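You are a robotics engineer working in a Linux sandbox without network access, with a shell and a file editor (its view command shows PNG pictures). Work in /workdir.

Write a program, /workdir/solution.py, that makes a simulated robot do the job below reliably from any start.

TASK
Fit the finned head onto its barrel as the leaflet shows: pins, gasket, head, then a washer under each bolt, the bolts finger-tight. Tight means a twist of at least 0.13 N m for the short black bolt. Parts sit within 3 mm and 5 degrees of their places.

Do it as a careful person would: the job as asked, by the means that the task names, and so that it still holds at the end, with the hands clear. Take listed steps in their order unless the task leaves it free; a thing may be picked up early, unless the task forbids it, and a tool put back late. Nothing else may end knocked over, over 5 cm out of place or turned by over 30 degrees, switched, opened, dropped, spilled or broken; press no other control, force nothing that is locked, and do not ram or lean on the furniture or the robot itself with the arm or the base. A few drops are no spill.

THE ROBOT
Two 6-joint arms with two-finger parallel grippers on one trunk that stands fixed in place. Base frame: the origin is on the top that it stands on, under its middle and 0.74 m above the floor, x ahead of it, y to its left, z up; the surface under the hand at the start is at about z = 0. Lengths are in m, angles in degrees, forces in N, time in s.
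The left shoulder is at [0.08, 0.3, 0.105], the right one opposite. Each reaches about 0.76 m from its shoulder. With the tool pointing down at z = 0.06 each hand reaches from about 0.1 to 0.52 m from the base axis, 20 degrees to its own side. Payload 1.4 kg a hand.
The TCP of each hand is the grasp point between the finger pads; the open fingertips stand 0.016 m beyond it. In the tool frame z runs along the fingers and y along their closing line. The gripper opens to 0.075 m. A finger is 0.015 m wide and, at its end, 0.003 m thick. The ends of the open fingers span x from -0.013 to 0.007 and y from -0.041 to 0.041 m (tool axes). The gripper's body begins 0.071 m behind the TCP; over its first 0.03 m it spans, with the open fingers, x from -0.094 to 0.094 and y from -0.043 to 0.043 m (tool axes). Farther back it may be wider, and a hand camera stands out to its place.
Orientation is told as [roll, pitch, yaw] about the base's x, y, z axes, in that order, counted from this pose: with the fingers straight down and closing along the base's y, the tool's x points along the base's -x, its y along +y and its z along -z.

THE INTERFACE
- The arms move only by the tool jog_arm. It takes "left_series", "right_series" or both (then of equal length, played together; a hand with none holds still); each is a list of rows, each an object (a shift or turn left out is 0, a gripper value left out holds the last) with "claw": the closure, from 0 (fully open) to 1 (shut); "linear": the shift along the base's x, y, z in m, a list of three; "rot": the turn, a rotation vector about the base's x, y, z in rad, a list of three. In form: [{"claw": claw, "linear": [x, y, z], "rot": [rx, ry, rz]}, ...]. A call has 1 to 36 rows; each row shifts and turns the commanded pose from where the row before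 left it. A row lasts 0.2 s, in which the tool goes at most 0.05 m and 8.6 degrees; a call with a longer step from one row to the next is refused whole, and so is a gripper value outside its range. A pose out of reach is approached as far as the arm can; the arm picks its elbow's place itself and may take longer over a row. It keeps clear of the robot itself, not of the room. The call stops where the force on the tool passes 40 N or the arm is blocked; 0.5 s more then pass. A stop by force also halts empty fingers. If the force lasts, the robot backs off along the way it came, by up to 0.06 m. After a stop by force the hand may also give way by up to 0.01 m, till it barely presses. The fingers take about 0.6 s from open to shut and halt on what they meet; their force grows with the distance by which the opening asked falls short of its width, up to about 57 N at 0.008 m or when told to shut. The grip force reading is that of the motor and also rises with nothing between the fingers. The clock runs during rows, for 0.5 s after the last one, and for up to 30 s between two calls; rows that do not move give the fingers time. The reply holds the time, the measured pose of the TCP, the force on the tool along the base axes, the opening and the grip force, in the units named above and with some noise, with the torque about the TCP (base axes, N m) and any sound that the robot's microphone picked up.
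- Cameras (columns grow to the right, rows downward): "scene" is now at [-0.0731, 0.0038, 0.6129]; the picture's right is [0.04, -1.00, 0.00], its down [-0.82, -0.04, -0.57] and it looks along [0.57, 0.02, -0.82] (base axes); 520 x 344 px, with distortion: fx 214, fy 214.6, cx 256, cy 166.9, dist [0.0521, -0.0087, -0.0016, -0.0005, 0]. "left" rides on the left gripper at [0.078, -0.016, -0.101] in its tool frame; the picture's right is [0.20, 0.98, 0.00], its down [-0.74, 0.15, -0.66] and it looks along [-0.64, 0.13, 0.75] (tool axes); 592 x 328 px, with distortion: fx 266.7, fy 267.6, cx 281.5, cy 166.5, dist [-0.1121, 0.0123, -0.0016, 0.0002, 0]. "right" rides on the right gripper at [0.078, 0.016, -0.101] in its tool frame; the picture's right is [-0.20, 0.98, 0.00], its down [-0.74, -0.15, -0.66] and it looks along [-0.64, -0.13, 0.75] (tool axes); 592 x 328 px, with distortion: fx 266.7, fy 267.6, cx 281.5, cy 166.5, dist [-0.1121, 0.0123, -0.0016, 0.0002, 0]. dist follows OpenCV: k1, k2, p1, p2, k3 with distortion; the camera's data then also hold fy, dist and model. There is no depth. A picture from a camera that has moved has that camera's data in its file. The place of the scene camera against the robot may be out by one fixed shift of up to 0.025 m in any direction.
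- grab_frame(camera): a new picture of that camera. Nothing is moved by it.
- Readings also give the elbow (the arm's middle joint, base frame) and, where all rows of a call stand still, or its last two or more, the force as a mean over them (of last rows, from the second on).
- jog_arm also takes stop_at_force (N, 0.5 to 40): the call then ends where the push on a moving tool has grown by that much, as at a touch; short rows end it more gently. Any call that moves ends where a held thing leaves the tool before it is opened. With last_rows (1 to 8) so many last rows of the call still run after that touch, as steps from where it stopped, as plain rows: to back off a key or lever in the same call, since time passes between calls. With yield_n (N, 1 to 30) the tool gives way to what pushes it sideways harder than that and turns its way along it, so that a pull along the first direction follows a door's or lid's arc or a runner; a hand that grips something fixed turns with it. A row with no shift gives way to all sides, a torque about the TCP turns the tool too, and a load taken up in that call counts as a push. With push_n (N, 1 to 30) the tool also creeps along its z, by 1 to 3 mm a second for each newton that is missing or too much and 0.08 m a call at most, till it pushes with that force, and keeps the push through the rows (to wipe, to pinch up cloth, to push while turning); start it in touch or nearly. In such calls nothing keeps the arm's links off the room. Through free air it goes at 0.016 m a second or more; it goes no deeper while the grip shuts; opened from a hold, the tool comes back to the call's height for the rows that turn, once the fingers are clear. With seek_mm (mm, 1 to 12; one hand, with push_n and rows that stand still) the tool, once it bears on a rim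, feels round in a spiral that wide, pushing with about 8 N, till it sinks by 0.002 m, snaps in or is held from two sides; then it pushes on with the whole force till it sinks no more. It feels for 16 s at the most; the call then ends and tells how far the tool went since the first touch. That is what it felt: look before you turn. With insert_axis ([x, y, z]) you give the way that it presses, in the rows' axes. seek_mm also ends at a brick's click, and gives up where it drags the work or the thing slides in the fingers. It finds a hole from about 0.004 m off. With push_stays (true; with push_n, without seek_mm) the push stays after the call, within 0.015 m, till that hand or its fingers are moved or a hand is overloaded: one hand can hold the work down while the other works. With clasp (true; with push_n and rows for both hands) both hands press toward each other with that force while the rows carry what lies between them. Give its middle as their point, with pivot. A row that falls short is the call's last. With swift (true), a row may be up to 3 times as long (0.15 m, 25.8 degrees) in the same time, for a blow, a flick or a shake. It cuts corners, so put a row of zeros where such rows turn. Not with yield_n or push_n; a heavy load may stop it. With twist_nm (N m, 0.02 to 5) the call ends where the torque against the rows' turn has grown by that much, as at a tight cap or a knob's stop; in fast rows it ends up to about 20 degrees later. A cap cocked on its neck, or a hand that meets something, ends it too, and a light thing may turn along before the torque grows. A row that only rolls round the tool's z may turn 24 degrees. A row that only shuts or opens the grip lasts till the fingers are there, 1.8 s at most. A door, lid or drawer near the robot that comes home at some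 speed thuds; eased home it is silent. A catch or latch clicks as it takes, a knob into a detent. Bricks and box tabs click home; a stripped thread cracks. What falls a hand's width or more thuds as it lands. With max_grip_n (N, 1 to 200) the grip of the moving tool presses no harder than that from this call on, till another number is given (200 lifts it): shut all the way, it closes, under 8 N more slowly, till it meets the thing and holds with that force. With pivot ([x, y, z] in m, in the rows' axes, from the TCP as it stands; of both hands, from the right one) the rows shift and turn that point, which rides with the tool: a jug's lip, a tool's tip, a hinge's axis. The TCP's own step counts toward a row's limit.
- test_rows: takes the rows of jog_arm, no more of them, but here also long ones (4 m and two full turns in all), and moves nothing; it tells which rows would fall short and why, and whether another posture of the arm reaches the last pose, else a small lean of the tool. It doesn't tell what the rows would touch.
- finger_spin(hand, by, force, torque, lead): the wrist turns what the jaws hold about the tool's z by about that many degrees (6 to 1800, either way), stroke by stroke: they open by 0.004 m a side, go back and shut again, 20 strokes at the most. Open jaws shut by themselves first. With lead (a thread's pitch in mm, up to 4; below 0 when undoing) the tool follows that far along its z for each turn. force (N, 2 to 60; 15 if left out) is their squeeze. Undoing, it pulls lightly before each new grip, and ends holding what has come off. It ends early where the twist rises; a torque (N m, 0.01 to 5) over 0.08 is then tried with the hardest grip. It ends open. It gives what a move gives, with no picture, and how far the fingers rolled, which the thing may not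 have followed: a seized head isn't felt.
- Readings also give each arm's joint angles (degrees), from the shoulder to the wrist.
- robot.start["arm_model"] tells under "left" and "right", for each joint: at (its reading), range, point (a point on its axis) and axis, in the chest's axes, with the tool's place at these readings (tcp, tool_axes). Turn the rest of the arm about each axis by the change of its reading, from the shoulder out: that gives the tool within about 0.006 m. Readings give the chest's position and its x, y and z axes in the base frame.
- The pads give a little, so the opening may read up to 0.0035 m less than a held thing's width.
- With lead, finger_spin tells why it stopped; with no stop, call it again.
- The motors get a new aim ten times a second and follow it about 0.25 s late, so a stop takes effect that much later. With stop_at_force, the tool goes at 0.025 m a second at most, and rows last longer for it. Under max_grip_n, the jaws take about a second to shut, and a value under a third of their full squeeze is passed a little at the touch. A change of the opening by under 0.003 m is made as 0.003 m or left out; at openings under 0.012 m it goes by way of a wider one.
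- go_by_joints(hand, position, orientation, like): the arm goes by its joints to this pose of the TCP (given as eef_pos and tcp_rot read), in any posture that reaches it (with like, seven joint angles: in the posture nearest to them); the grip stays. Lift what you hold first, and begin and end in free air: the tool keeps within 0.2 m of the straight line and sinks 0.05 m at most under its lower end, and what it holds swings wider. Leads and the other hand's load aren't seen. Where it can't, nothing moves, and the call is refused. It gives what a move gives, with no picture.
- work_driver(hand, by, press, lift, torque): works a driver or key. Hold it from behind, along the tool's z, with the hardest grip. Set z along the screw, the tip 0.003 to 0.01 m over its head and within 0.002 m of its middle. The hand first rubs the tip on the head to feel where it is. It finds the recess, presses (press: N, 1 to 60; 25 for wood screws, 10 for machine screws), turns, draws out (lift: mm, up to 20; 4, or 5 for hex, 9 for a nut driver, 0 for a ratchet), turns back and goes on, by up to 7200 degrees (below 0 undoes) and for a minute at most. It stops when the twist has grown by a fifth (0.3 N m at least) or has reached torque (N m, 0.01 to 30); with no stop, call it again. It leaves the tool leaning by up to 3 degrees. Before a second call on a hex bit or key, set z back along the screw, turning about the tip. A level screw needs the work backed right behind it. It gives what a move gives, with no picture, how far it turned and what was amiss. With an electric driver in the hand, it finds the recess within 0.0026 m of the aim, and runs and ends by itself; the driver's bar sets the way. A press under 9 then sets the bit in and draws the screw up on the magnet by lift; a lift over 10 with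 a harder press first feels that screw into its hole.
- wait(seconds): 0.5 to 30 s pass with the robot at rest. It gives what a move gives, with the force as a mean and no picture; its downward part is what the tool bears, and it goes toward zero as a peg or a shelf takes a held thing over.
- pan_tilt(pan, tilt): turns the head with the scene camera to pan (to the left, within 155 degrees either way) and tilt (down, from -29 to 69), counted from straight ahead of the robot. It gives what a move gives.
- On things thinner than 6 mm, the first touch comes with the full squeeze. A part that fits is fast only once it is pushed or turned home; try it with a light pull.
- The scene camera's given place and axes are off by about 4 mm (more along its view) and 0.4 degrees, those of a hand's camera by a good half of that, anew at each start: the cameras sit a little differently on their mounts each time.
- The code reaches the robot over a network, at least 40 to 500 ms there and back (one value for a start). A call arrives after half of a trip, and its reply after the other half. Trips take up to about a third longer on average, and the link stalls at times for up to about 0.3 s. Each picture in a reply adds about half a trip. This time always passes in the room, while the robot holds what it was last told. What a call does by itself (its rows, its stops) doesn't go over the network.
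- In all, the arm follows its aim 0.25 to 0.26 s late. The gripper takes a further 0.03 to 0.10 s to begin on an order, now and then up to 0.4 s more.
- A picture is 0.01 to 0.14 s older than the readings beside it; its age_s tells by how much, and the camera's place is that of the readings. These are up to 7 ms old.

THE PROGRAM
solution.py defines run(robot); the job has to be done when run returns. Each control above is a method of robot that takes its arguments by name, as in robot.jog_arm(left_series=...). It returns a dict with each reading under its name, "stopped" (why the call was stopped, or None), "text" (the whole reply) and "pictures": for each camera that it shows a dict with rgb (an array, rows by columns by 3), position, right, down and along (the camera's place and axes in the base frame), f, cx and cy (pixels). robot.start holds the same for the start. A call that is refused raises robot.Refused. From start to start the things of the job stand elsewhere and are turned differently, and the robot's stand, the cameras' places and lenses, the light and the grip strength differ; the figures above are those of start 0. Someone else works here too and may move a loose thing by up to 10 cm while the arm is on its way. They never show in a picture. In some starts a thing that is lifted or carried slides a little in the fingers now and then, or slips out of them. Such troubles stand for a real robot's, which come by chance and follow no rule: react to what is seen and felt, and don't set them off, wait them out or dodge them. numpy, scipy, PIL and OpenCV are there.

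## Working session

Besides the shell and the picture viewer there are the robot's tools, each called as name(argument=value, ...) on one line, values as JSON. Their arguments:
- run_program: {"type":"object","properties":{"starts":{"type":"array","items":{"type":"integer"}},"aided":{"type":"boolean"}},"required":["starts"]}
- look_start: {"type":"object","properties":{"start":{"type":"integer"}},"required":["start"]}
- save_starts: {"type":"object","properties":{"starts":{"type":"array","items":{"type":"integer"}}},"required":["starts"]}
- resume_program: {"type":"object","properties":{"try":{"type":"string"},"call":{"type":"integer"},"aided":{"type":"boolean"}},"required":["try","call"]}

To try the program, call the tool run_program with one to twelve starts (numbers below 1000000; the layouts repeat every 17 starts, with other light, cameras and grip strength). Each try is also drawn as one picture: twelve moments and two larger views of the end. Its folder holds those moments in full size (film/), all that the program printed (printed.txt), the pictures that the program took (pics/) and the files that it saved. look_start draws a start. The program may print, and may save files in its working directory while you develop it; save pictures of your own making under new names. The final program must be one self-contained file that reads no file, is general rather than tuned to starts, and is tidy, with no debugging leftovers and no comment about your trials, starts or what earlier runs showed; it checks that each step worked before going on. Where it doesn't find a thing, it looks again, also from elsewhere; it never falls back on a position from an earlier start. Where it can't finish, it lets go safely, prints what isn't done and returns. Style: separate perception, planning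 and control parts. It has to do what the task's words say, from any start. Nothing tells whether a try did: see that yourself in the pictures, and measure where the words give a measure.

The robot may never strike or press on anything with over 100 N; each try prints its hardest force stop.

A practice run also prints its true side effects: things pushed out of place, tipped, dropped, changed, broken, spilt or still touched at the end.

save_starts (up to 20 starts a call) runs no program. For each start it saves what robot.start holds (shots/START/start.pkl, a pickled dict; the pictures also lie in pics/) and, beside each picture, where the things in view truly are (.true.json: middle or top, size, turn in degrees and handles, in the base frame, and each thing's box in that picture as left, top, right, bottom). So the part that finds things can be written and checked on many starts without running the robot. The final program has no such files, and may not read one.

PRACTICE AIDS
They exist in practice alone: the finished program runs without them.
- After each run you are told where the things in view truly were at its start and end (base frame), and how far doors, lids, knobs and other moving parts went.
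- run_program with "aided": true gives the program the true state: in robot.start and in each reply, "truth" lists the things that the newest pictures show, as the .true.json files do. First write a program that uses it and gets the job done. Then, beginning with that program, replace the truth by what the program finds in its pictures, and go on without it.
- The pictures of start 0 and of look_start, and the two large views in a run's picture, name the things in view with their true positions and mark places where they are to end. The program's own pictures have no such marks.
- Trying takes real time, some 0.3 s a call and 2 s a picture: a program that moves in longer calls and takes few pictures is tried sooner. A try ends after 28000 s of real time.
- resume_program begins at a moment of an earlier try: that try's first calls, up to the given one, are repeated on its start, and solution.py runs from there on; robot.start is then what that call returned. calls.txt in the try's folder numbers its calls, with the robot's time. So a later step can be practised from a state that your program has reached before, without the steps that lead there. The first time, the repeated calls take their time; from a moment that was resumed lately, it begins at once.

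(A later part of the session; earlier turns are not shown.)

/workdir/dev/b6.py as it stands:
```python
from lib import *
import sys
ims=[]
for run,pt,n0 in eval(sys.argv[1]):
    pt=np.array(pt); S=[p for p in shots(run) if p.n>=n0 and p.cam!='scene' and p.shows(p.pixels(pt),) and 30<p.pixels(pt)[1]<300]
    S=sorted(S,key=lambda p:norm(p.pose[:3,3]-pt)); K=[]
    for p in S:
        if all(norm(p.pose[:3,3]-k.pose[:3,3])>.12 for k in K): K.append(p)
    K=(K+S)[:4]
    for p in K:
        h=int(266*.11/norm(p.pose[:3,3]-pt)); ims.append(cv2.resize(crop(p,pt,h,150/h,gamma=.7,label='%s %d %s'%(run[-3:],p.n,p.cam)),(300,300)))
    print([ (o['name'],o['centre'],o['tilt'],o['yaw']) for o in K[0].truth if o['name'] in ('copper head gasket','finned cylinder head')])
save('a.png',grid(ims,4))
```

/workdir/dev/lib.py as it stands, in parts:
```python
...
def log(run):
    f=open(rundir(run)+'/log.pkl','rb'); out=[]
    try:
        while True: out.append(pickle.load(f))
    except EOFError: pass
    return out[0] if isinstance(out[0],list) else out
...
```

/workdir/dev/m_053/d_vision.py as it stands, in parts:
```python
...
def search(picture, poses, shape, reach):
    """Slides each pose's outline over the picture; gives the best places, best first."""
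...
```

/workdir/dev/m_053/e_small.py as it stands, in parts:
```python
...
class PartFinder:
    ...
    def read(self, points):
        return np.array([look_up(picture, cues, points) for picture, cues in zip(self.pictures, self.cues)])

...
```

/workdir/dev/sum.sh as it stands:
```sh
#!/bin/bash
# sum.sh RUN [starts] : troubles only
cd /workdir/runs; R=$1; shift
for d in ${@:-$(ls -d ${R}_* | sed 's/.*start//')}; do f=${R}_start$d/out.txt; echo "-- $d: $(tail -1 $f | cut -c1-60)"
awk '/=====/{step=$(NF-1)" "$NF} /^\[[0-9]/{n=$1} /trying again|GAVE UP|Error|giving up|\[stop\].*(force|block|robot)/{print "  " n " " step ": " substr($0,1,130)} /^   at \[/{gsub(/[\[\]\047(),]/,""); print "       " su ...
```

```bash
cd /workdir/dev; cp final_053.py ../solution.py; N=14 ./sum.sh 058; python3 - <<'E'
from lib import *
for s in range(172,184):
    last={}
    seq=[]
    for name,k,r,x in log('058_start%d'%s)[1:]:
        if 'INJECTED' in str(r.get('stopped')): seq.append('DROP@%d'%x['n'])
        for o in r.get('truth') or []:
            if o['name'] in ('copper head gasket','finned cylinder head') and 'yaw' in o and o['tilt']>12 and o['foot_top_z'][0]<.1:
                t=(o['name'].split()[-1],int(round(o['tilt'],-1)))
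                if t not in seq[-3:]: seq.append(t)
    print(s,seq)
E
```

```text
-- 172: [384 1001s c111] end; real 934 s
  [118 gasket 0:  the arm INJECTED: the held thing left the tool
  [150 gasket 0:  the arm INJECTED: the held thing left the tool
  [205 head 0:  the arm INJECTED: the held thing left the tool
  [216 head 0:  the head isn't found
  [236 head 0:  the head isn't found
  [255 head 0:  the head isn't found
  [274 head 0:  the head isn't found
  [299 head 0:  the head isn't found
  [312 head 0:  the head isn't found
  [331 head 0:  the head isn't found
  [350 head 0:  the head isn't found
  [369 head 0:  the head isn't found
  [384 head 0: [384 1001s c111] GAVE UP it went wrong again and again
-- 173: [353 965s c133] end; real 943 s
  [111 gasket 0:  the arm INJECTED: the held thing left the tool
  [141 gasket 0:  the arm INJECTED: the held thing left the tool
  [210 head 0:  the arm INJECTED: the held thing left the tool
  [210 head 0:  the head isn't found
  [210 head 0:  the head isn't found
  [210 head 0:  the head isn't found
  [210 head 0:  the head isn't found
  [210 head 0:  the head isn't found
  [210 head 0:  the head isn't found
  [210 head 0:  the head isn't found
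  [210 head 0:  the head isn't found
  [210 head 0:  the head isn't found
  [353 head 0: [353 965s c133] GAVE UP it went wrong again and again
-- 174: [266 555s c63] end; real 635 s
  [121 gasket 0:  the arm INJECTED: the held thing left the tool
  [149 gasket 0:  the arm INJECTED: the held thing left the tool
  [213 head 0:  the arm INJECTED: the held thing left the tool
-- 175: [323 668s c72] end; real 753 s
  [122 gasket 0:  the arm INJECTED: the held thing left the tool
  [152 gasket 0:  the arm stopped in row 4 (left hand): the held thing left the tool
  [179 gasket 0:  the arm INJECTED: the held thing left the tool
  [207 gasket 0:  the arm stopped in row 7 (left hand): the held thing left the tool
  [258 head 0:  the arm INJECTED: the held thing left the tool
-- 176: [274 594s c74] end; real 684 s
  [109 gasket 0:  the arm INJECTED: the held thing left the tool
  [157 gasket 0:  the arm INJECTED: the held thing left the tool
  [225 head 0:  the arm INJECTED: the held thing left the tool
-- 177: [422 1103s c134] end; real 1246 s
  [133 gasket 0:  the arm INJECTED: the held thing left the tool
  [163 gasket 0:  the arm INJECTED: the held thing left the tool
  [191 gasket 0:  the arm stopped in row 5 (left hand): the held thing left the tool
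  [248 head 0:  the arm INJECTED: the held thing left the tool
  [282 head 0:  no grip reaches the head
  [290 head 0:  no grip reaches the head
-- 178: [382 956s c134] end; real 956 s
  [118 gasket 0:  the arm INJECTED: the held thing left the tool
  [145 gasket 0:  the arm INJECTED: the held thing left the tool
  [203 head 0:  the arm INJECTED: the held thing left the tool
  [214 head 0:  the head isn't found
  [233 head 0:  the head isn't found
  [252 head 0:  the head isn't found
  [271 head 0:  the head isn't found
  [290 head 0:  the head isn't found
  [309 head 0:  the head isn't found
  [329 head 0:  the head isn't found
  [348 head 0:  the head isn't found
  [367 head 0:  the head isn't found
  [382 head 0: [382 956s c134] GAVE UP it went wrong again and again
-- 179: [307 665s c83] end; real 749 s
  [129 gasket 0:  the arm INJECTED: the held thing left the tool
  [158 gasket 0:  the arm INJECTED: the held thing left the tool
  [232 head 0:  the arm INJECTED: the held thing left the tool
-- 180: [335 740s c97] end; real 806 s
  [157 head 0:  the arm INJECTED: the held thing left the tool
  [168 head 0:  the head isn't found
  [187 head 0:  the head isn't found
  [206 head 0:  the head isn't found
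  [225 head 0:  the head isn't found
  [244 head 0:  the head isn't found
  [263 head 0:  the head isn't found
  [282 head 0:  the head isn't found
  [307 head 0:  the head isn't found
  [320 head 0:  the head isn't found
  [335 head 0: [335 740s c97] GAVE UP it went wrong again and again
-- 181: [221 481s c48] end; real 572 s
  [113 gasket 0:  the arm INJECTED: the held thing left the tool
  [145 gasket 0:  the arm INJECTED: the held thing left the tool
-- 182: [432 943s c134] end; real 977 s
  [120 gasket 0:  the arm INJECTED: the held thing left the tool
  [146 gasket 0:  the arm INJECTED: the held thing left the tool
  [163 gasket 0:  the gasket isn't found
  [182 gasket 0:  the gasket isn't found
  [273 head 0:  the arm INJECTED: the held thing left the tool
  [284 head 0:  the head isn't found
  [303 head 0:  the head isn't found
  [322 head 0:  the head isn't found
  [341 head 0:  the head isn't found
  [360 head 0:  the head isn't found
  [379 head 0:  the head isn't found
  [398 head 0:  the head isn't found
  [417 head 0:  the head isn't found
  [417 head 0: AssertionError: too many retries
-- 183: [252 506s c53] end; real 602 s
  [119 gasket 0:  the arm INJECTED: the held thing left the tool
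  [146 gasket 0:  the arm INJECTED: the held thing left the tool
  [207 head 0:  the arm INJECTED: the held thing left the tool
172 [('gasket', 50), 'DROP@119', 'DROP@151', ('head', 150), 'DROP@206']
173 [('gasket', 50), 'DROP@112', ('gasket', 60), ('gasket', 20), 'DROP@142', ('head', 160), 'DROP@211']
174 ['DROP@122', 'DROP@150', ('gasket', 180), 'DROP@214']
175 ['DROP@123', 'DROP@180', 'DROP@259']
176 [('gasket', 50), 'DROP@110', ('gasket', 60), 'DROP@158', 'DROP@226']
177 ['DROP@134', 'DROP@164', ('gasket', 20), ('head', 60), 'DROP@249']
178 ['DROP@119', 'DROP@146', ('head', 150), 'DROP@204']
179 [('gasket', 10), 'DROP@130', ('gasket', 40), 'DROP@159', 'DROP@233']
180 [('head', 160), 'DROP@158']
181 [('gasket', 180), 'DROP@114', 'DROP@146']
182 ['DROP@121', ('gasket', 60), 'DROP@147', ('head', 60), 'DROP@274']
183 ['DROP@120', 'DROP@147', 'DROP@208']
```

```bash
cd /workdir/dev; sed -n '/===== 2/,$p' ../runs/058_start177/out.txt | cut -c1-170 | grep -v "^   at \[\|own fit\|register" | sed -n 25,110p
```

```text
[182 426s c43]    look gasket score 0.93 shown 0.83 [ 0.02 -0.13 -0.11  0.04 -0.1  -0.03]
[189 438s c43]    at grip [ 0.95 -0.34  0.53  0.32  0.16  0.59] F [-1.5 -0.2  1.1]
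[190 440s c43]    touched down [ 0.98 -0.34 -0.27  0.41  0.41  0.59] F [-2.2 -0.5  4.7]
[191 443s c43]    gripped 0.0251
   [stop] 192 jog_arm stopped in row 5 (left hand): the held thing left the tool; the commanded pose is now the measured one
trying again, because the arm stopped in row 5 (left hand): the held thing left the tool
[204 472s c46]    aslant 0.83 0.87 paint 0.97 tilt 2.9 [283.2  209.01  19.33] {vs true [13.6 17.9  0.8] tilt 3}
[206 478s c47] PLAN gasket left cost 4.6  at [283.33 208.89  19.32] tilt 2 -> 4
[208 486s c47]    look gasket score 0.95 shown 0.93 [ 0.47  0.29  0.5   0.08 -0.05 -0.01]
[210 489s c47]    look gasket score 0.95 shown 0.93 [ 0.06  0.2   0.22  0.13  0.07 -0.04]
[213 495s c47]    at grip [ 0.51  0.22  0.78  0.05 -0.09 -0.67] F [ 0.2 -0.3  0. ]
[214 497s c47]    touched down [-0.16  0.67 -1.    0.34  0.37 -0.66] F [-1.4  1.1  1.6]
[215 499s c47]    gripped 0.0284
[219 510s c49]    view merit 0.89 sight [ 0.11  0.33 -0.06]
[223 528s c51]    measure gasket score 0.78 shown 0.81 [ 0.12 -0.39 -0.4  -0.11 -0.17  0.11] {vs true [0.7 0.9 1.3] tilt 1}
[226 533s c51]    measure gasket score 0.90 shown 0.81 [-0.   -0.   -0.    0.   -0.01  0.  ] {vs true [1.2 0.7 0.3] tilt 0}
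[226 533s c51]    miss [ 0.11 -0.2  -0.83  0.09 -0.09  0.22] {vs true [1.2 0.7 0.3] tilt 0}
[227 536s c51]    lowered to 2.1 F [-0.3  0.7  0.4] [ 0.28 -0.04] 0.0284
[231 542s c51]    inspect gasket score 0.90 shown 0.94 [-0.52 -0.8   0.71 -0.05  0.15 -0.38] {vs true [-0.2 -0.3  0.7] tilt 0}
[231 542s c51]    copper 0.97
[232 544s c51] CHECKPOINT s3 call 232
[232 544s c51] ===== 3 head 0
[232 544s c52] PLAN head right cost 0.5  at [ 182.6  -127.03   35.77] tilt 15 -> 15
[235 557s c52]    look head score 0.87 shown 0.87 [-0.88 -1.65 -0.48  0.21  0.03  0.3 ]
[237 560s c52]    look head score 0.79 shown 0.89 [ 0.12 -0.17 -0.22  0.17 -0.25  0.12]
[243 571s c52]    at grip [ 0.31  0.26  0.11 -0.21  0.15  0.58] F [-0.3  0.1 -0.3]
[244 573s c52]    gripped 0.0273
[247 582s c54]    view merit 1.55 sight [ 0.23 -0.17 -0.16]
[248 582s c54] INJECT drop head share 0.74
   [stop] 249 jog_arm INJECTED: the held thing left the tool
trying again, because the arm INJECTED: the held thing left the tool
[257 606s c55]    view merit 2.77 sight [ 0.09 -0.14 -0.13]
[259 613s c56]    view merit 4.71 sight [ 0.11  0.08 -0.14]
[259 613s c56]    inspect head score 0.14 shown 0.97 [-0.11  0.7  -0.98  0.52 -0.01  0.28] {vs true [ 10.9 107.4  42. ] tilt 59}
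[280 664s c77]    aslant 0.81 0.70 paint 0.99 tilt 59.3 [265.73 -11.18  64.09] {vs true [-0.6  0.   1.5] tilt 59}
[282 682s c78] barrel score 0.42 shown 0.96 [-0.34  1.3  -3.45  0.14  0.61  0.01]
trying again, because no grip reaches the head
[288 698s c92]    aslant 0.82 0.54 paint 0.98 tilt 59.0 [265.24 -11.83  63.17] {vs true [-0.5  0.3  0.7] tilt 59}
[290 714s c93] barrel score 0.50 shown 1.00 [ 0.42 -0.25 -2.1   0.33  0.29  0.26]
trying again, because no grip reaches the head
[311 771s c115]    aslant 0.40 0.44 paint 0.77 tilt 64.0 [271.56  -8.3   76.15] {vs true [ 4.9  2.5 11.5] tilt 59}
[317 793s c125]    aslant 0.69 0.69 paint 0.98 tilt 58.7 [265.37 -11.22  63.42] {vs true [-0.1  0.7  1.1] tilt 59}
[319 807s c126] barrel score 0.39 shown 0.79 [ 0.46  0.71 -3.74 -0.33  0.35  0.49]
[319 807s c127] PLAN head right cost 3.8 detour at [263.01 -34.86  77.62] tilt 55 -> 5
[321 815s c127]    look head score 0.76 shown 0.59 [ 0.69  1.38  1.    1.25 -0.88  0.25]
[323 818s c127]    look head score 0.74 shown 0.72 [-0.07 -0.02 -0.05 -0.16 -0.   -0.01]
[327 826s c127]    at grip [-0.06  0.16  0.73  0.07  0.24  0.19] F [ 0.3  0.8 -0.1]
[328 828s c127]    gripped 0.0273
[338 852s c127] PLAN head left cost 0.2  at [ 182.24 -129.97   35.81] tilt 25 -> 25
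[341 865s c128]    look head score 0.77 shown 0.83 [ 0.01  0.61 -0.38 -0.12  0.11 -0.38]
[343 868s c128]    look head score 0.74 shown 0.88 [ 0.01 -0.03  0.07 -0.17 -0.17 -0.15]
[347 875s c128]    at grip [ 0.46 -0.46  0.52 -0.36  0.39 -0.8 ] F [ 0.2  0.6 -0.4]
[348 877s c128]    gripped 0.0273
[349 880s c130]    waiting [ 40.92 -19.18 105.51  71.42  76.43 -26.23]
[352 896s c132]    view merit 1.16 sight [-0.07  0.27 -0.05]
[355 899s c132]    measure head score 0.29 shown 0.61 [ 0.24 -0.17 -0.49 -0.03  0.12 -0.06] {vs true [ 0.1 -1.3  1.5] tilt 1}
[362 908s c132]    measure head score 0.22 shown 0.83 [-0.05 -0.9  -0.43 -0.02  0.24  0.02] {vs true [ 1.  -1.1  1.8] tilt 0}
[362 908s c132]    miss [ 0.18 -0.05 -0.33 -0.21 -0.38  0.16] {vs true [ 1.  -1.1  1.8] tilt 0}
[363 912s c132]    lowered to 11.6 F [-3.2  2.7  4. ] [ 3.05 -3.29] 0.0273
[364 929s c132]    sought to 11.9 [ 3.62 -2.56] 0.0273
[365 946s c132]    sought to 11.8 [ 4.06 -2.51] 0.0273
[369 950s c132]    measure head score 0.21 shown 0.62 [ 0.62 -0.14 -0.32 -0.35  0.04 -0.06] {vs true [ 0.6 -1.4  1.4] tilt 1}
[374 956s c132]    measure head score 0.18 shown 0.83 [ 0.37 -0.35 -0.45  0.02  0.33 -0.04] {vs true [ 0.5 -0.9  1.4] tilt 1}
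[374 956s c132]    miss [-0.11 -0.16  0.14 -0.13 -0.73  0.14] {vs true [ 0.5 -0.9  1.4] tilt 1}
[375 960s c132]    lowered to 11.9 F [-3.   2.9  2.1] [ 3.14 -2.05] 0.0273
[376 977s c132]    sought to 11.4 [ 4.13 -1.13] 0.0273
[377 994s c132]    sought to 11.5 [ 4.22 -0.3 ] 0.0273
[381 997s c132]    measure head score 0.24 shown 0.64 [ 0.43  0.37 -1.32 -0.39  0.02 -0.  ] {vs true [ 0.4 -1.3  1. ] tilt 0}
[390 1010s c132]    measure head score 0.15 shown 0.82 [ 0.11  0.04  0.05  0.02 -0.03  0.04] {vs true [ 1.  -1.6  0.9] tilt 0}
[390 1010s c132]    miss [ 0.25 -0.19 -0.4  -0.28 -0.05 -0.2 ] {vs true [ 1.  -1.6  0.9] tilt 0}
[391 1014s c132]    lowered to 9.8 F [-2.3  3.4  1.9] [ 4.24 -1.81] 0.0273
[392 1031s c132]    sought to 10.2 [ 4.56 -0.87] 0.0273
[393 1048s c132]    sought to 10.0 [ 4.67 -0.33] 0.0273
[397 1051s c133]    measure head score 0.23 shown 0.64 [ 1.2  -0.13 -1.51 -0.11  0.16  0.04] {vs true [ 0.6 -1.3  1. ] tilt 1}
[408 1067s c133]    measure head score 0.16 shown 0.83 [ 0.93  0.   -0.11  0.    0.    0.08] {vs true [ 0.6 -0.5  1.2] tilt 1}
[408 1067s c133]    miss [-0.36  0.25 -0.67  0.28 -1.    0.06] {vs true [ 0.6 -0.5  1.2] tilt 1}
[409 1071s c133]    lowered to 3.2 F [-3.1  3.1 -1.7] [ 0.51 -1.55] 0.0273
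[414 1077s c133]    inspect head score 0.15 shown 1.00 [ 0.75 -0.45  0.29 -0.83 -0.55  1.02] {vs true [0.5 1.  0.3] tilt 0}
[418 1089s c133]    view merit 2.79 sight [ 0.09 -0.13 -0.13]
[420 1096s c134]    view merit 4.71 sight [ 0.11  0.08 -0.14]
[420 1096s c134]    inspect head score 0.84 shown 0.98 [ 0.49 -1.01  0.3  -0.12  0.08  0.04] {vs true [0.5 0.1 0.3] tilt 0}
[421 1098s c134] CHECKPOINT s4 call 421
[422 1103s c134] end; real 1246 s
```

```bash
cd /workdir/runs; for f in */out.txt; do awk -v f=$f '/=====/{step=$(NF-1)} /^\[[0-9]/{n=$1} /trying again.*left the tool/ && !/INJECTED/ && (step=="head"||step=="gasket"){print step, f, n}' $f; done; ls /workdir/v /workdir/start0/pics
```

```text
gasket 048_start102/out.txt [121
gasket 048_start103/out.txt [143
head 048_start110/out.txt [139
gasket 048_start112/out.txt [114
gasket 049_start102/out.txt [114
gasket 049_start107/out.txt [146
gasket 049_start113/out.txt [235
gasket 050_start118/out.txt [128
head 050_start121/out.txt [145
head 050_start123/out.txt [152
gasket 051_start126/out.txt [190
gasket 052_start143/out.txt [189
gasket 058_start175/out.txt [152
gasket 058_start175/out.txt [207
gasket 058_start177/out.txt [191
/workdir/start0/pics:
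000_left.json
000_left.png
000_right.json
000_right.png
000_scene.json
000_scene.png

/workdir/v:
a.png
a105.png
a112.png
b.png
c.png
left.png
right.png
```

```bash
cd /workdir/dev; cat > p14.py <<'E'
from lib import *
import os,re
for d in sorted(glob.glob('/workdir/runs/04[6-9]_*')+glob.glob('/workdir/runs/05*')):
    if not os.path.exists(d+'/out.txt'): continue
    txt=open(d+'/out.txt').read()
    m=re.search(r'===== 3 head 0(.*?)(=====|\Z)',txt,re.S)
    if not m or 'left the tool' not in m[1]: continue
    n=int(re.search(r'\[stop\] (\d+) .*left the tool',m[1])[1]); inj='INJECTED' in m[1]
    L=log(os.path.basename(d))[1:]; i=[k for k,l in enumerate(L) if l[3]['n']==n][0]
    l=L[i]; side=[s for s in ('left','right') if s+'_series' in l[1]][0]
    B=[t[1] for t in l[3]['things'] if t[0]=='barrel'][0]
    p=np.array(l[2][side+'_eef_pos'])
    end=None
    for x in L[i+1:]:
        T=[o for o in x[2].get('truth') or [] if o['name']=='finned cylinder head' and 'yaw' in o]
        if T and x[0]=='grab_frame': end=T[0]; break
    print(os.path.basename(d),'inj' if inj else 'NAT','stop tcp',(p*1e3).round(),'bottom %.0f'%(p[2]*1e3-55),'dist to barrel %.0f'%(norm(p[:2]-B[:2,3])*1e3),'->',end and (end['centre'],end['tilt']))
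E
python3 p14.py
```

```text
048_start102 inj stop tcp [319. -46. 210.] bottom 155 dist to barrel 112 -> ([0.293, -0.126, 0.036], 0)
048_start103 inj stop tcp [ 332. -176.  194.] bottom 139 dist to barrel 152 -> ([0.322, -0.205, 0.036], 0)
048_start104 inj stop tcp [348.  28. 206.] bottom 151 dist to barrel 47 -> ([0.34, -0.128, 0.036], 152)
048_start105 inj stop tcp [188.  46. 236.] bottom 181 dist to barrel 75 -> ([0.102, -0.072, 0.028], 149)
048_start106 inj stop tcp [304. -42. 217.] bottom 162 dist to barrel 86 -> ([0.175, -0.069, 0.029], 154)
048_start107 inj stop tcp [339. -18. 227.] bottom 172 dist to barrel 94 -> ([0.333, -0.076, 0.039], 3)
048_start108 inj stop tcp [312. -59. 212.] bottom 156 dist to barrel 91 -> ([0.312, -0.097, 0.061], 36)
048_start109 inj stop tcp [261.  74. 254.] bottom 199 dist to barrel 16 -> ([0.35, -0.06, 0.035], 139)
048_start110 inj stop tcp [ 232. -158.  104.] bottom 49 dist to barrel 214 -> ([0.223, -0.151, 0.036], 0)
048_start112 inj stop tcp [307.  87. 215.] bottom 160 dist to barrel 17 -> ([0.305, 0.056, 0.126], 9)
048_start113 inj stop tcp [269. -95. 199.] bottom 144 dist to barrel 116 -> ([0.263, -0.141, 0.036], 0)
050_start121 NAT stop tcp [ 263. -136.  103.] bottom 48 dist to barrel 228 -> ([0.26, -0.132, 0.036], 0)
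050_start123 NAT stop tcp [ 273. -160.  119.] bottom 64 dist to barrel 236 -> ([0.266, -0.154, 0.036], 0)
054_start162 inj stop tcp [288.  73. 202.] bottom 147 dist to barrel 1 -> ([0.272, 0.028, 0.123], 10)
054_start163 inj stop tcp [308.  89. 213.] bottom 158 dist to barrel 16 -> ([0.298, -0.113, 0.036], 149)
054_start164 inj stop tcp [275. -68. 212.] bottom 157 dist to barrel 89 -> ([0.273, -0.114, 0.039], 3)
054_start165 inj stop tcp [357. -34. 214.] bottom 159 dist to barrel 75 -> ([0.328, -0.086, 0.065], 41)
058_start172 inj stop tcp [350.  39. 205.] bottom 150 dist to barrel 33 -> ([0.348, -0.115, 0.036], 152)
058_start173 inj stop tcp [186.  46. 235.] bottom 180 dist to barrel 80 -> ([0.112, -0.035, 0.029], 155)
058_start174 inj stop tcp [277. -92. 192.] bottom 136 dist to barrel 145 -> ([0.263, -0.102, 0.036], 0)
058_start175 inj stop tcp [320.  62. 248.] bottom 193 dist to barrel 8 -> ([0.334, 0.019, 0.124], 10)
058_start176 inj stop tcp [ 284. -130.  203.] bottom 148 dist to barrel 164 -> ([0.286, -0.153, 0.036], 0)
058_start177 inj stop tcp [255.  49. 248.] bottom 193 dist to barrel 30 -> ([0.266, -0.034, 0.077], 59)
058_start178 inj stop tcp [256.  28. 199.] bottom 144 dist to barrel 32 -> ([0.276, -0.1, 0.036], 149)
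058_start179 inj stop tcp [286.  70. 248.] bottom 193 dist to barrel 12 -> ([0.272, 0.042, 0.124], 10)
058_start180 inj stop tcp [306.  78. 215.] bottom 160 dist to barrel 9 -> ([0.347, -0.092, 0.037], 157)
058_start182 inj stop tcp [362. -18. 225.] bottom 170 dist to barrel 57 -> ([0.455, -0.036, 0.059], 62)
058_start183 inj stop tcp [288. -88. 199.] bottom 144 dist to barrel 103 -> ([0.298, -0.099, 0.039], 4)
```

```bash
cd /workdir/dev; rm -f ../v/a.png; python3 b6.py "[('058_start172',(.348,-.115,.036),206),('058_start178',(.276,-.1,.036),204),('058_start180',(.347,-.092,.037),158),('058_start182',(.455,-.036,.059),274)]"
```

```text
[('copper head gasket', [0.337, 0.065, 0.091], 0, -68.0), ('finned cylinder head', [0.348, -0.115, 0.036], 152, 25.0)]
[('copper head gasket', [0.254, 0.059, 0.091], 0, 97.0), ('finned cylinder head', [0.276, -0.1, 0.036], 149, -78.0)]
[('copper head gasket', [0.297, 0.07, 0.091], 0, -90.0), ('finned cylinder head', [0.347, -0.092, 0.037], 157, 128.0)]
[('copper head gasket', [0.348, 0.035, 0.091], 0, -83.0), ('finned cylinder head', [0.455, -0.036, 0.059], 62, -127.0)]
```

View /workdir/v/a.png

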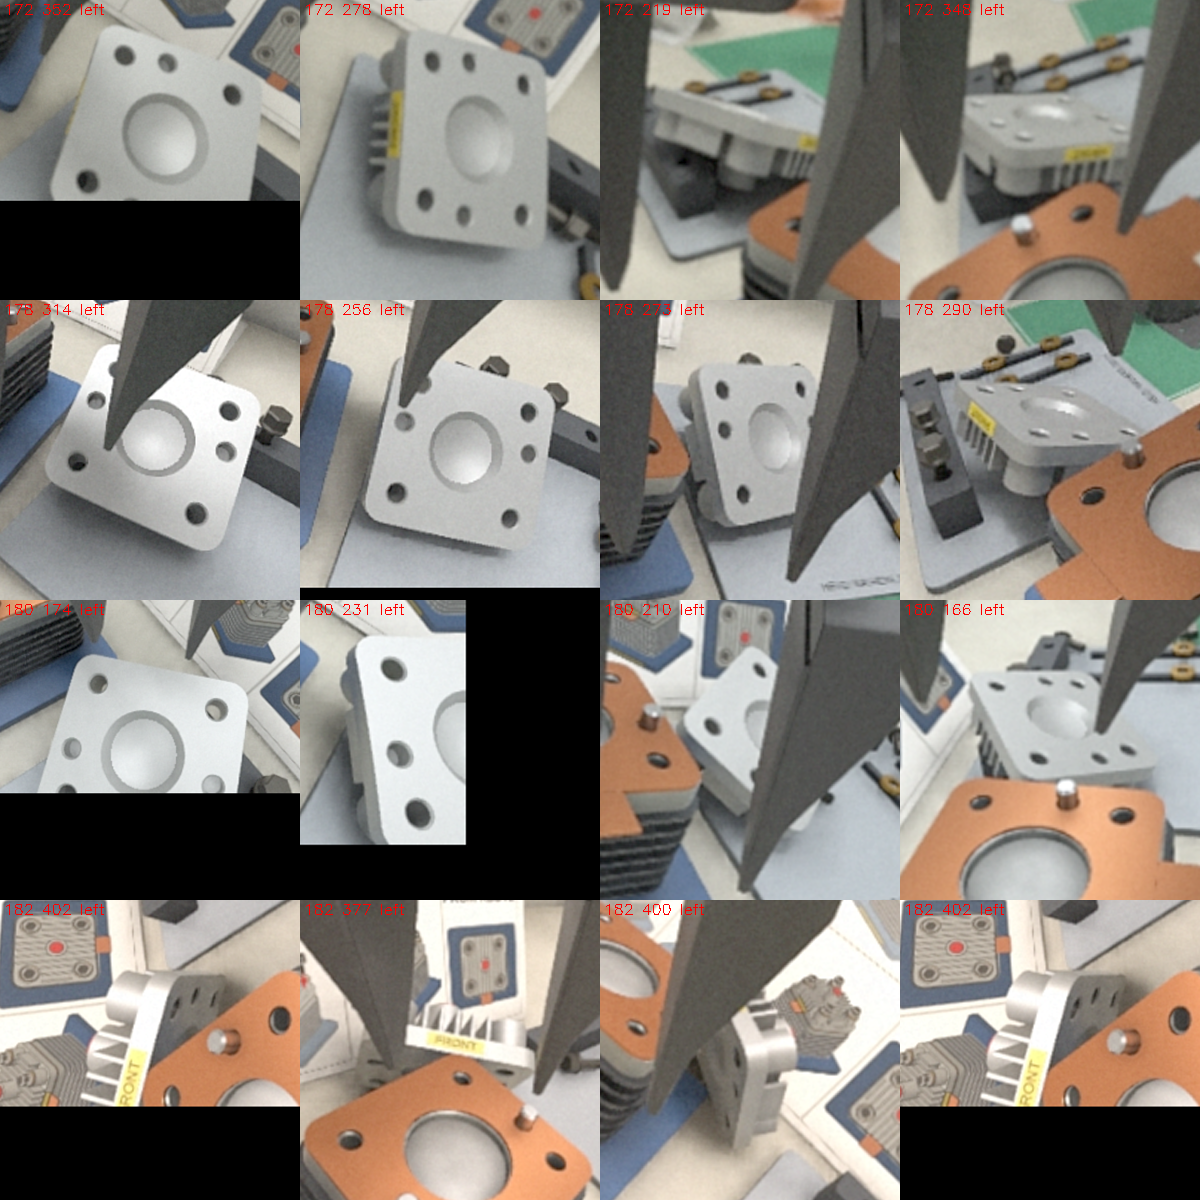

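```bash
cd /workdir/dev; ls; cmp final_053.py ../solution.py && echo same; diff -r m m_053 | head -200
```

```text
b1.py
b2.py
b3.py
b4.py
b5.py
b6.py
base0.py
bench_20.pkl
bench_21.pkl
bench_24.pkl
bench_25.pkl
bench_27.pkl
bench_29.pkl
bench_30.pkl
bench_32.pkl
bench_33.pkl
build.sh
chk.py
e1.py
e2.py
e3.py
e4.py
e5.py
e6.py
e7.py
ed.py
f1.py
f2.py
f3.py
f4.py
fake.py
final.py
final.sh
final_053.py
fing.pkl
fitkin.py
fitmodel.py
fm2.py
fr1.py
fr2.py
fr3.py
g1.py
g2.py
g3.py
g4.py
g5.py
g6.py
g7.py
g8.py
g9.py
harness.py
kin.py
l10.py
l11.py
l12.py
l13.py
l14.py
l15.py
l16.py
l2.py
l3.py
l4.py
l5.py
l6.py
l7.py
l8.py
l9.py
l9b.py
l9p.py
lay.py
lean.pkl
lib.py
lint.py
m
m_041
m_045
m_046
m_047
m_050
m_051
m_052
m_053
mont.py
off.py
order.txt
p1.py
p10.py
p11.py
p12.py
p13.py
p14.py
p2.py
p3.py
p4.out
p4.py
p5.py
p6.py
p7.py
p8.py
p9.py
prep.py
prep2.py
res.sh
res2.sh
scenes.pkl
show.sh
sum.sh
sv_20.pkl
sv_21.pkl
sv_24.pkl
sv_25.pkl
sv_27.pkl
sv_29.pkl
sv_30.pkl
sv_32.pkl
sv_33.pkl
sv_35.pkl
sv_36.pkl
sv_37.pkl
sv_38.pkl
sv_39.pkl
sv_40.pkl
sv_41.pkl
sv_42.pkl
sv_43.pkl
sv_44.pkl
sv_46.pkl
sv_47.pkl
t1.py
t2.py
t3.py
t4.py
t5.py
t6.py
t7.py
v1.py
v_a.py
vis0.py
x1.py
x10.py
x11.py
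x12.py
x13.py
x14.py
x15.py
x16.py
x17.py
x18.py
x19.py
x2.py
x20.py
x21.py
x3.py
x4.py
x5.py
x6.py
x7.py
x8.py
x9.py
xlib.py
xr.py
same
diff -r m/b_parts.py m_053/b_parts.py
259,260c259
<         is_far = norm((middle - fit.pose)[:3, 3]) > 0.009
<         return middle @ inv(fit.pose) if fit.score > (0.68 if is_far else 0.55) else None
---
>         return middle @ inv(fit.pose) if fit.score > 0.55 else None
diff -r m/f_grip.py m_053/f_grip.py
89c89
< DETOUR_GRIPS = {"head": GRIPS["head"], "gasket": GRIPS["gasket"],
---
> DETOUR_GRIPS = {"head": GRIPS["head"], "gasket": [],
176,177c176,177
<     def rests(self, start, home, other_arm):
<         """Groups of poses to lay a part down in: a plate where it lies level or lay at first, a small part on a free spot."""
---
>     def rests(self, start, other_arm):
>         """Groups of poses in which a part may be laid down: a large one turned where it is, a small one on a free spot."""
179,184c179,183
<             for level in [start, home] if angle_between(start[:3, 2], Z) < 3 else [home]:
<                 near = [block for block in self.blocks if block.top > level[2, 3] + 0.001]
<                 for rest in (level @ turn(2, yaw) for yaw in (0, 90, -90, 60, -60, 120, -120, 30, -30, 150, -150, 180)):
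<                     body = skin(Thing(self.name, rest).blocks()[0].corners(), 0.01)
<                     if min(block.distance(body).min() for block in near) > 0.003:
<                         yield [rest]
---
>             near = [block for block in self.blocks if block.top > start[2, 3] + 0.001]
>             for rest in (start @ turn(2, yaw) for yaw in (90, -90, 60, -60, 120, -120, 30, -30, 150, -150)):
>                 body = skin(Thing(self.name, rest).blocks()[0].corners(), 0.01)
>                 if min(block.distance(body).min() for block in near) > 0.003:
>                     yield [rest]
205c204
<     def detour(self, start, home, onward_planner, limit):
---
>     def detour(self, start, onward_planner, limit):
209c208
<         for rests in self.rests(start, home, onward_planner.arm) if takings else []:
---
>         for rests in self.rests(start, onward_planner.arm) if takings else []:
diff -r m/h_work.py m_053/h_work.py
19c19
<         self.homes, self.last_seen, self.doubts_barrel = {}, {}, False
---
>         self.last_seen, self.doubts_barrel = {}, False
354d353
<         self.homes = {name: self.bench[name].pose for name in BORNE.values()}
diff -r m/i_job.py m_053/i_job.py
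33c33
<         searches += [(part, functools.partial(planner.detour, part.pose, self.homes.get(part.name), onward))
---
>         searches += [(part, functools.partial(planner.detour, part.pose, onward))
```

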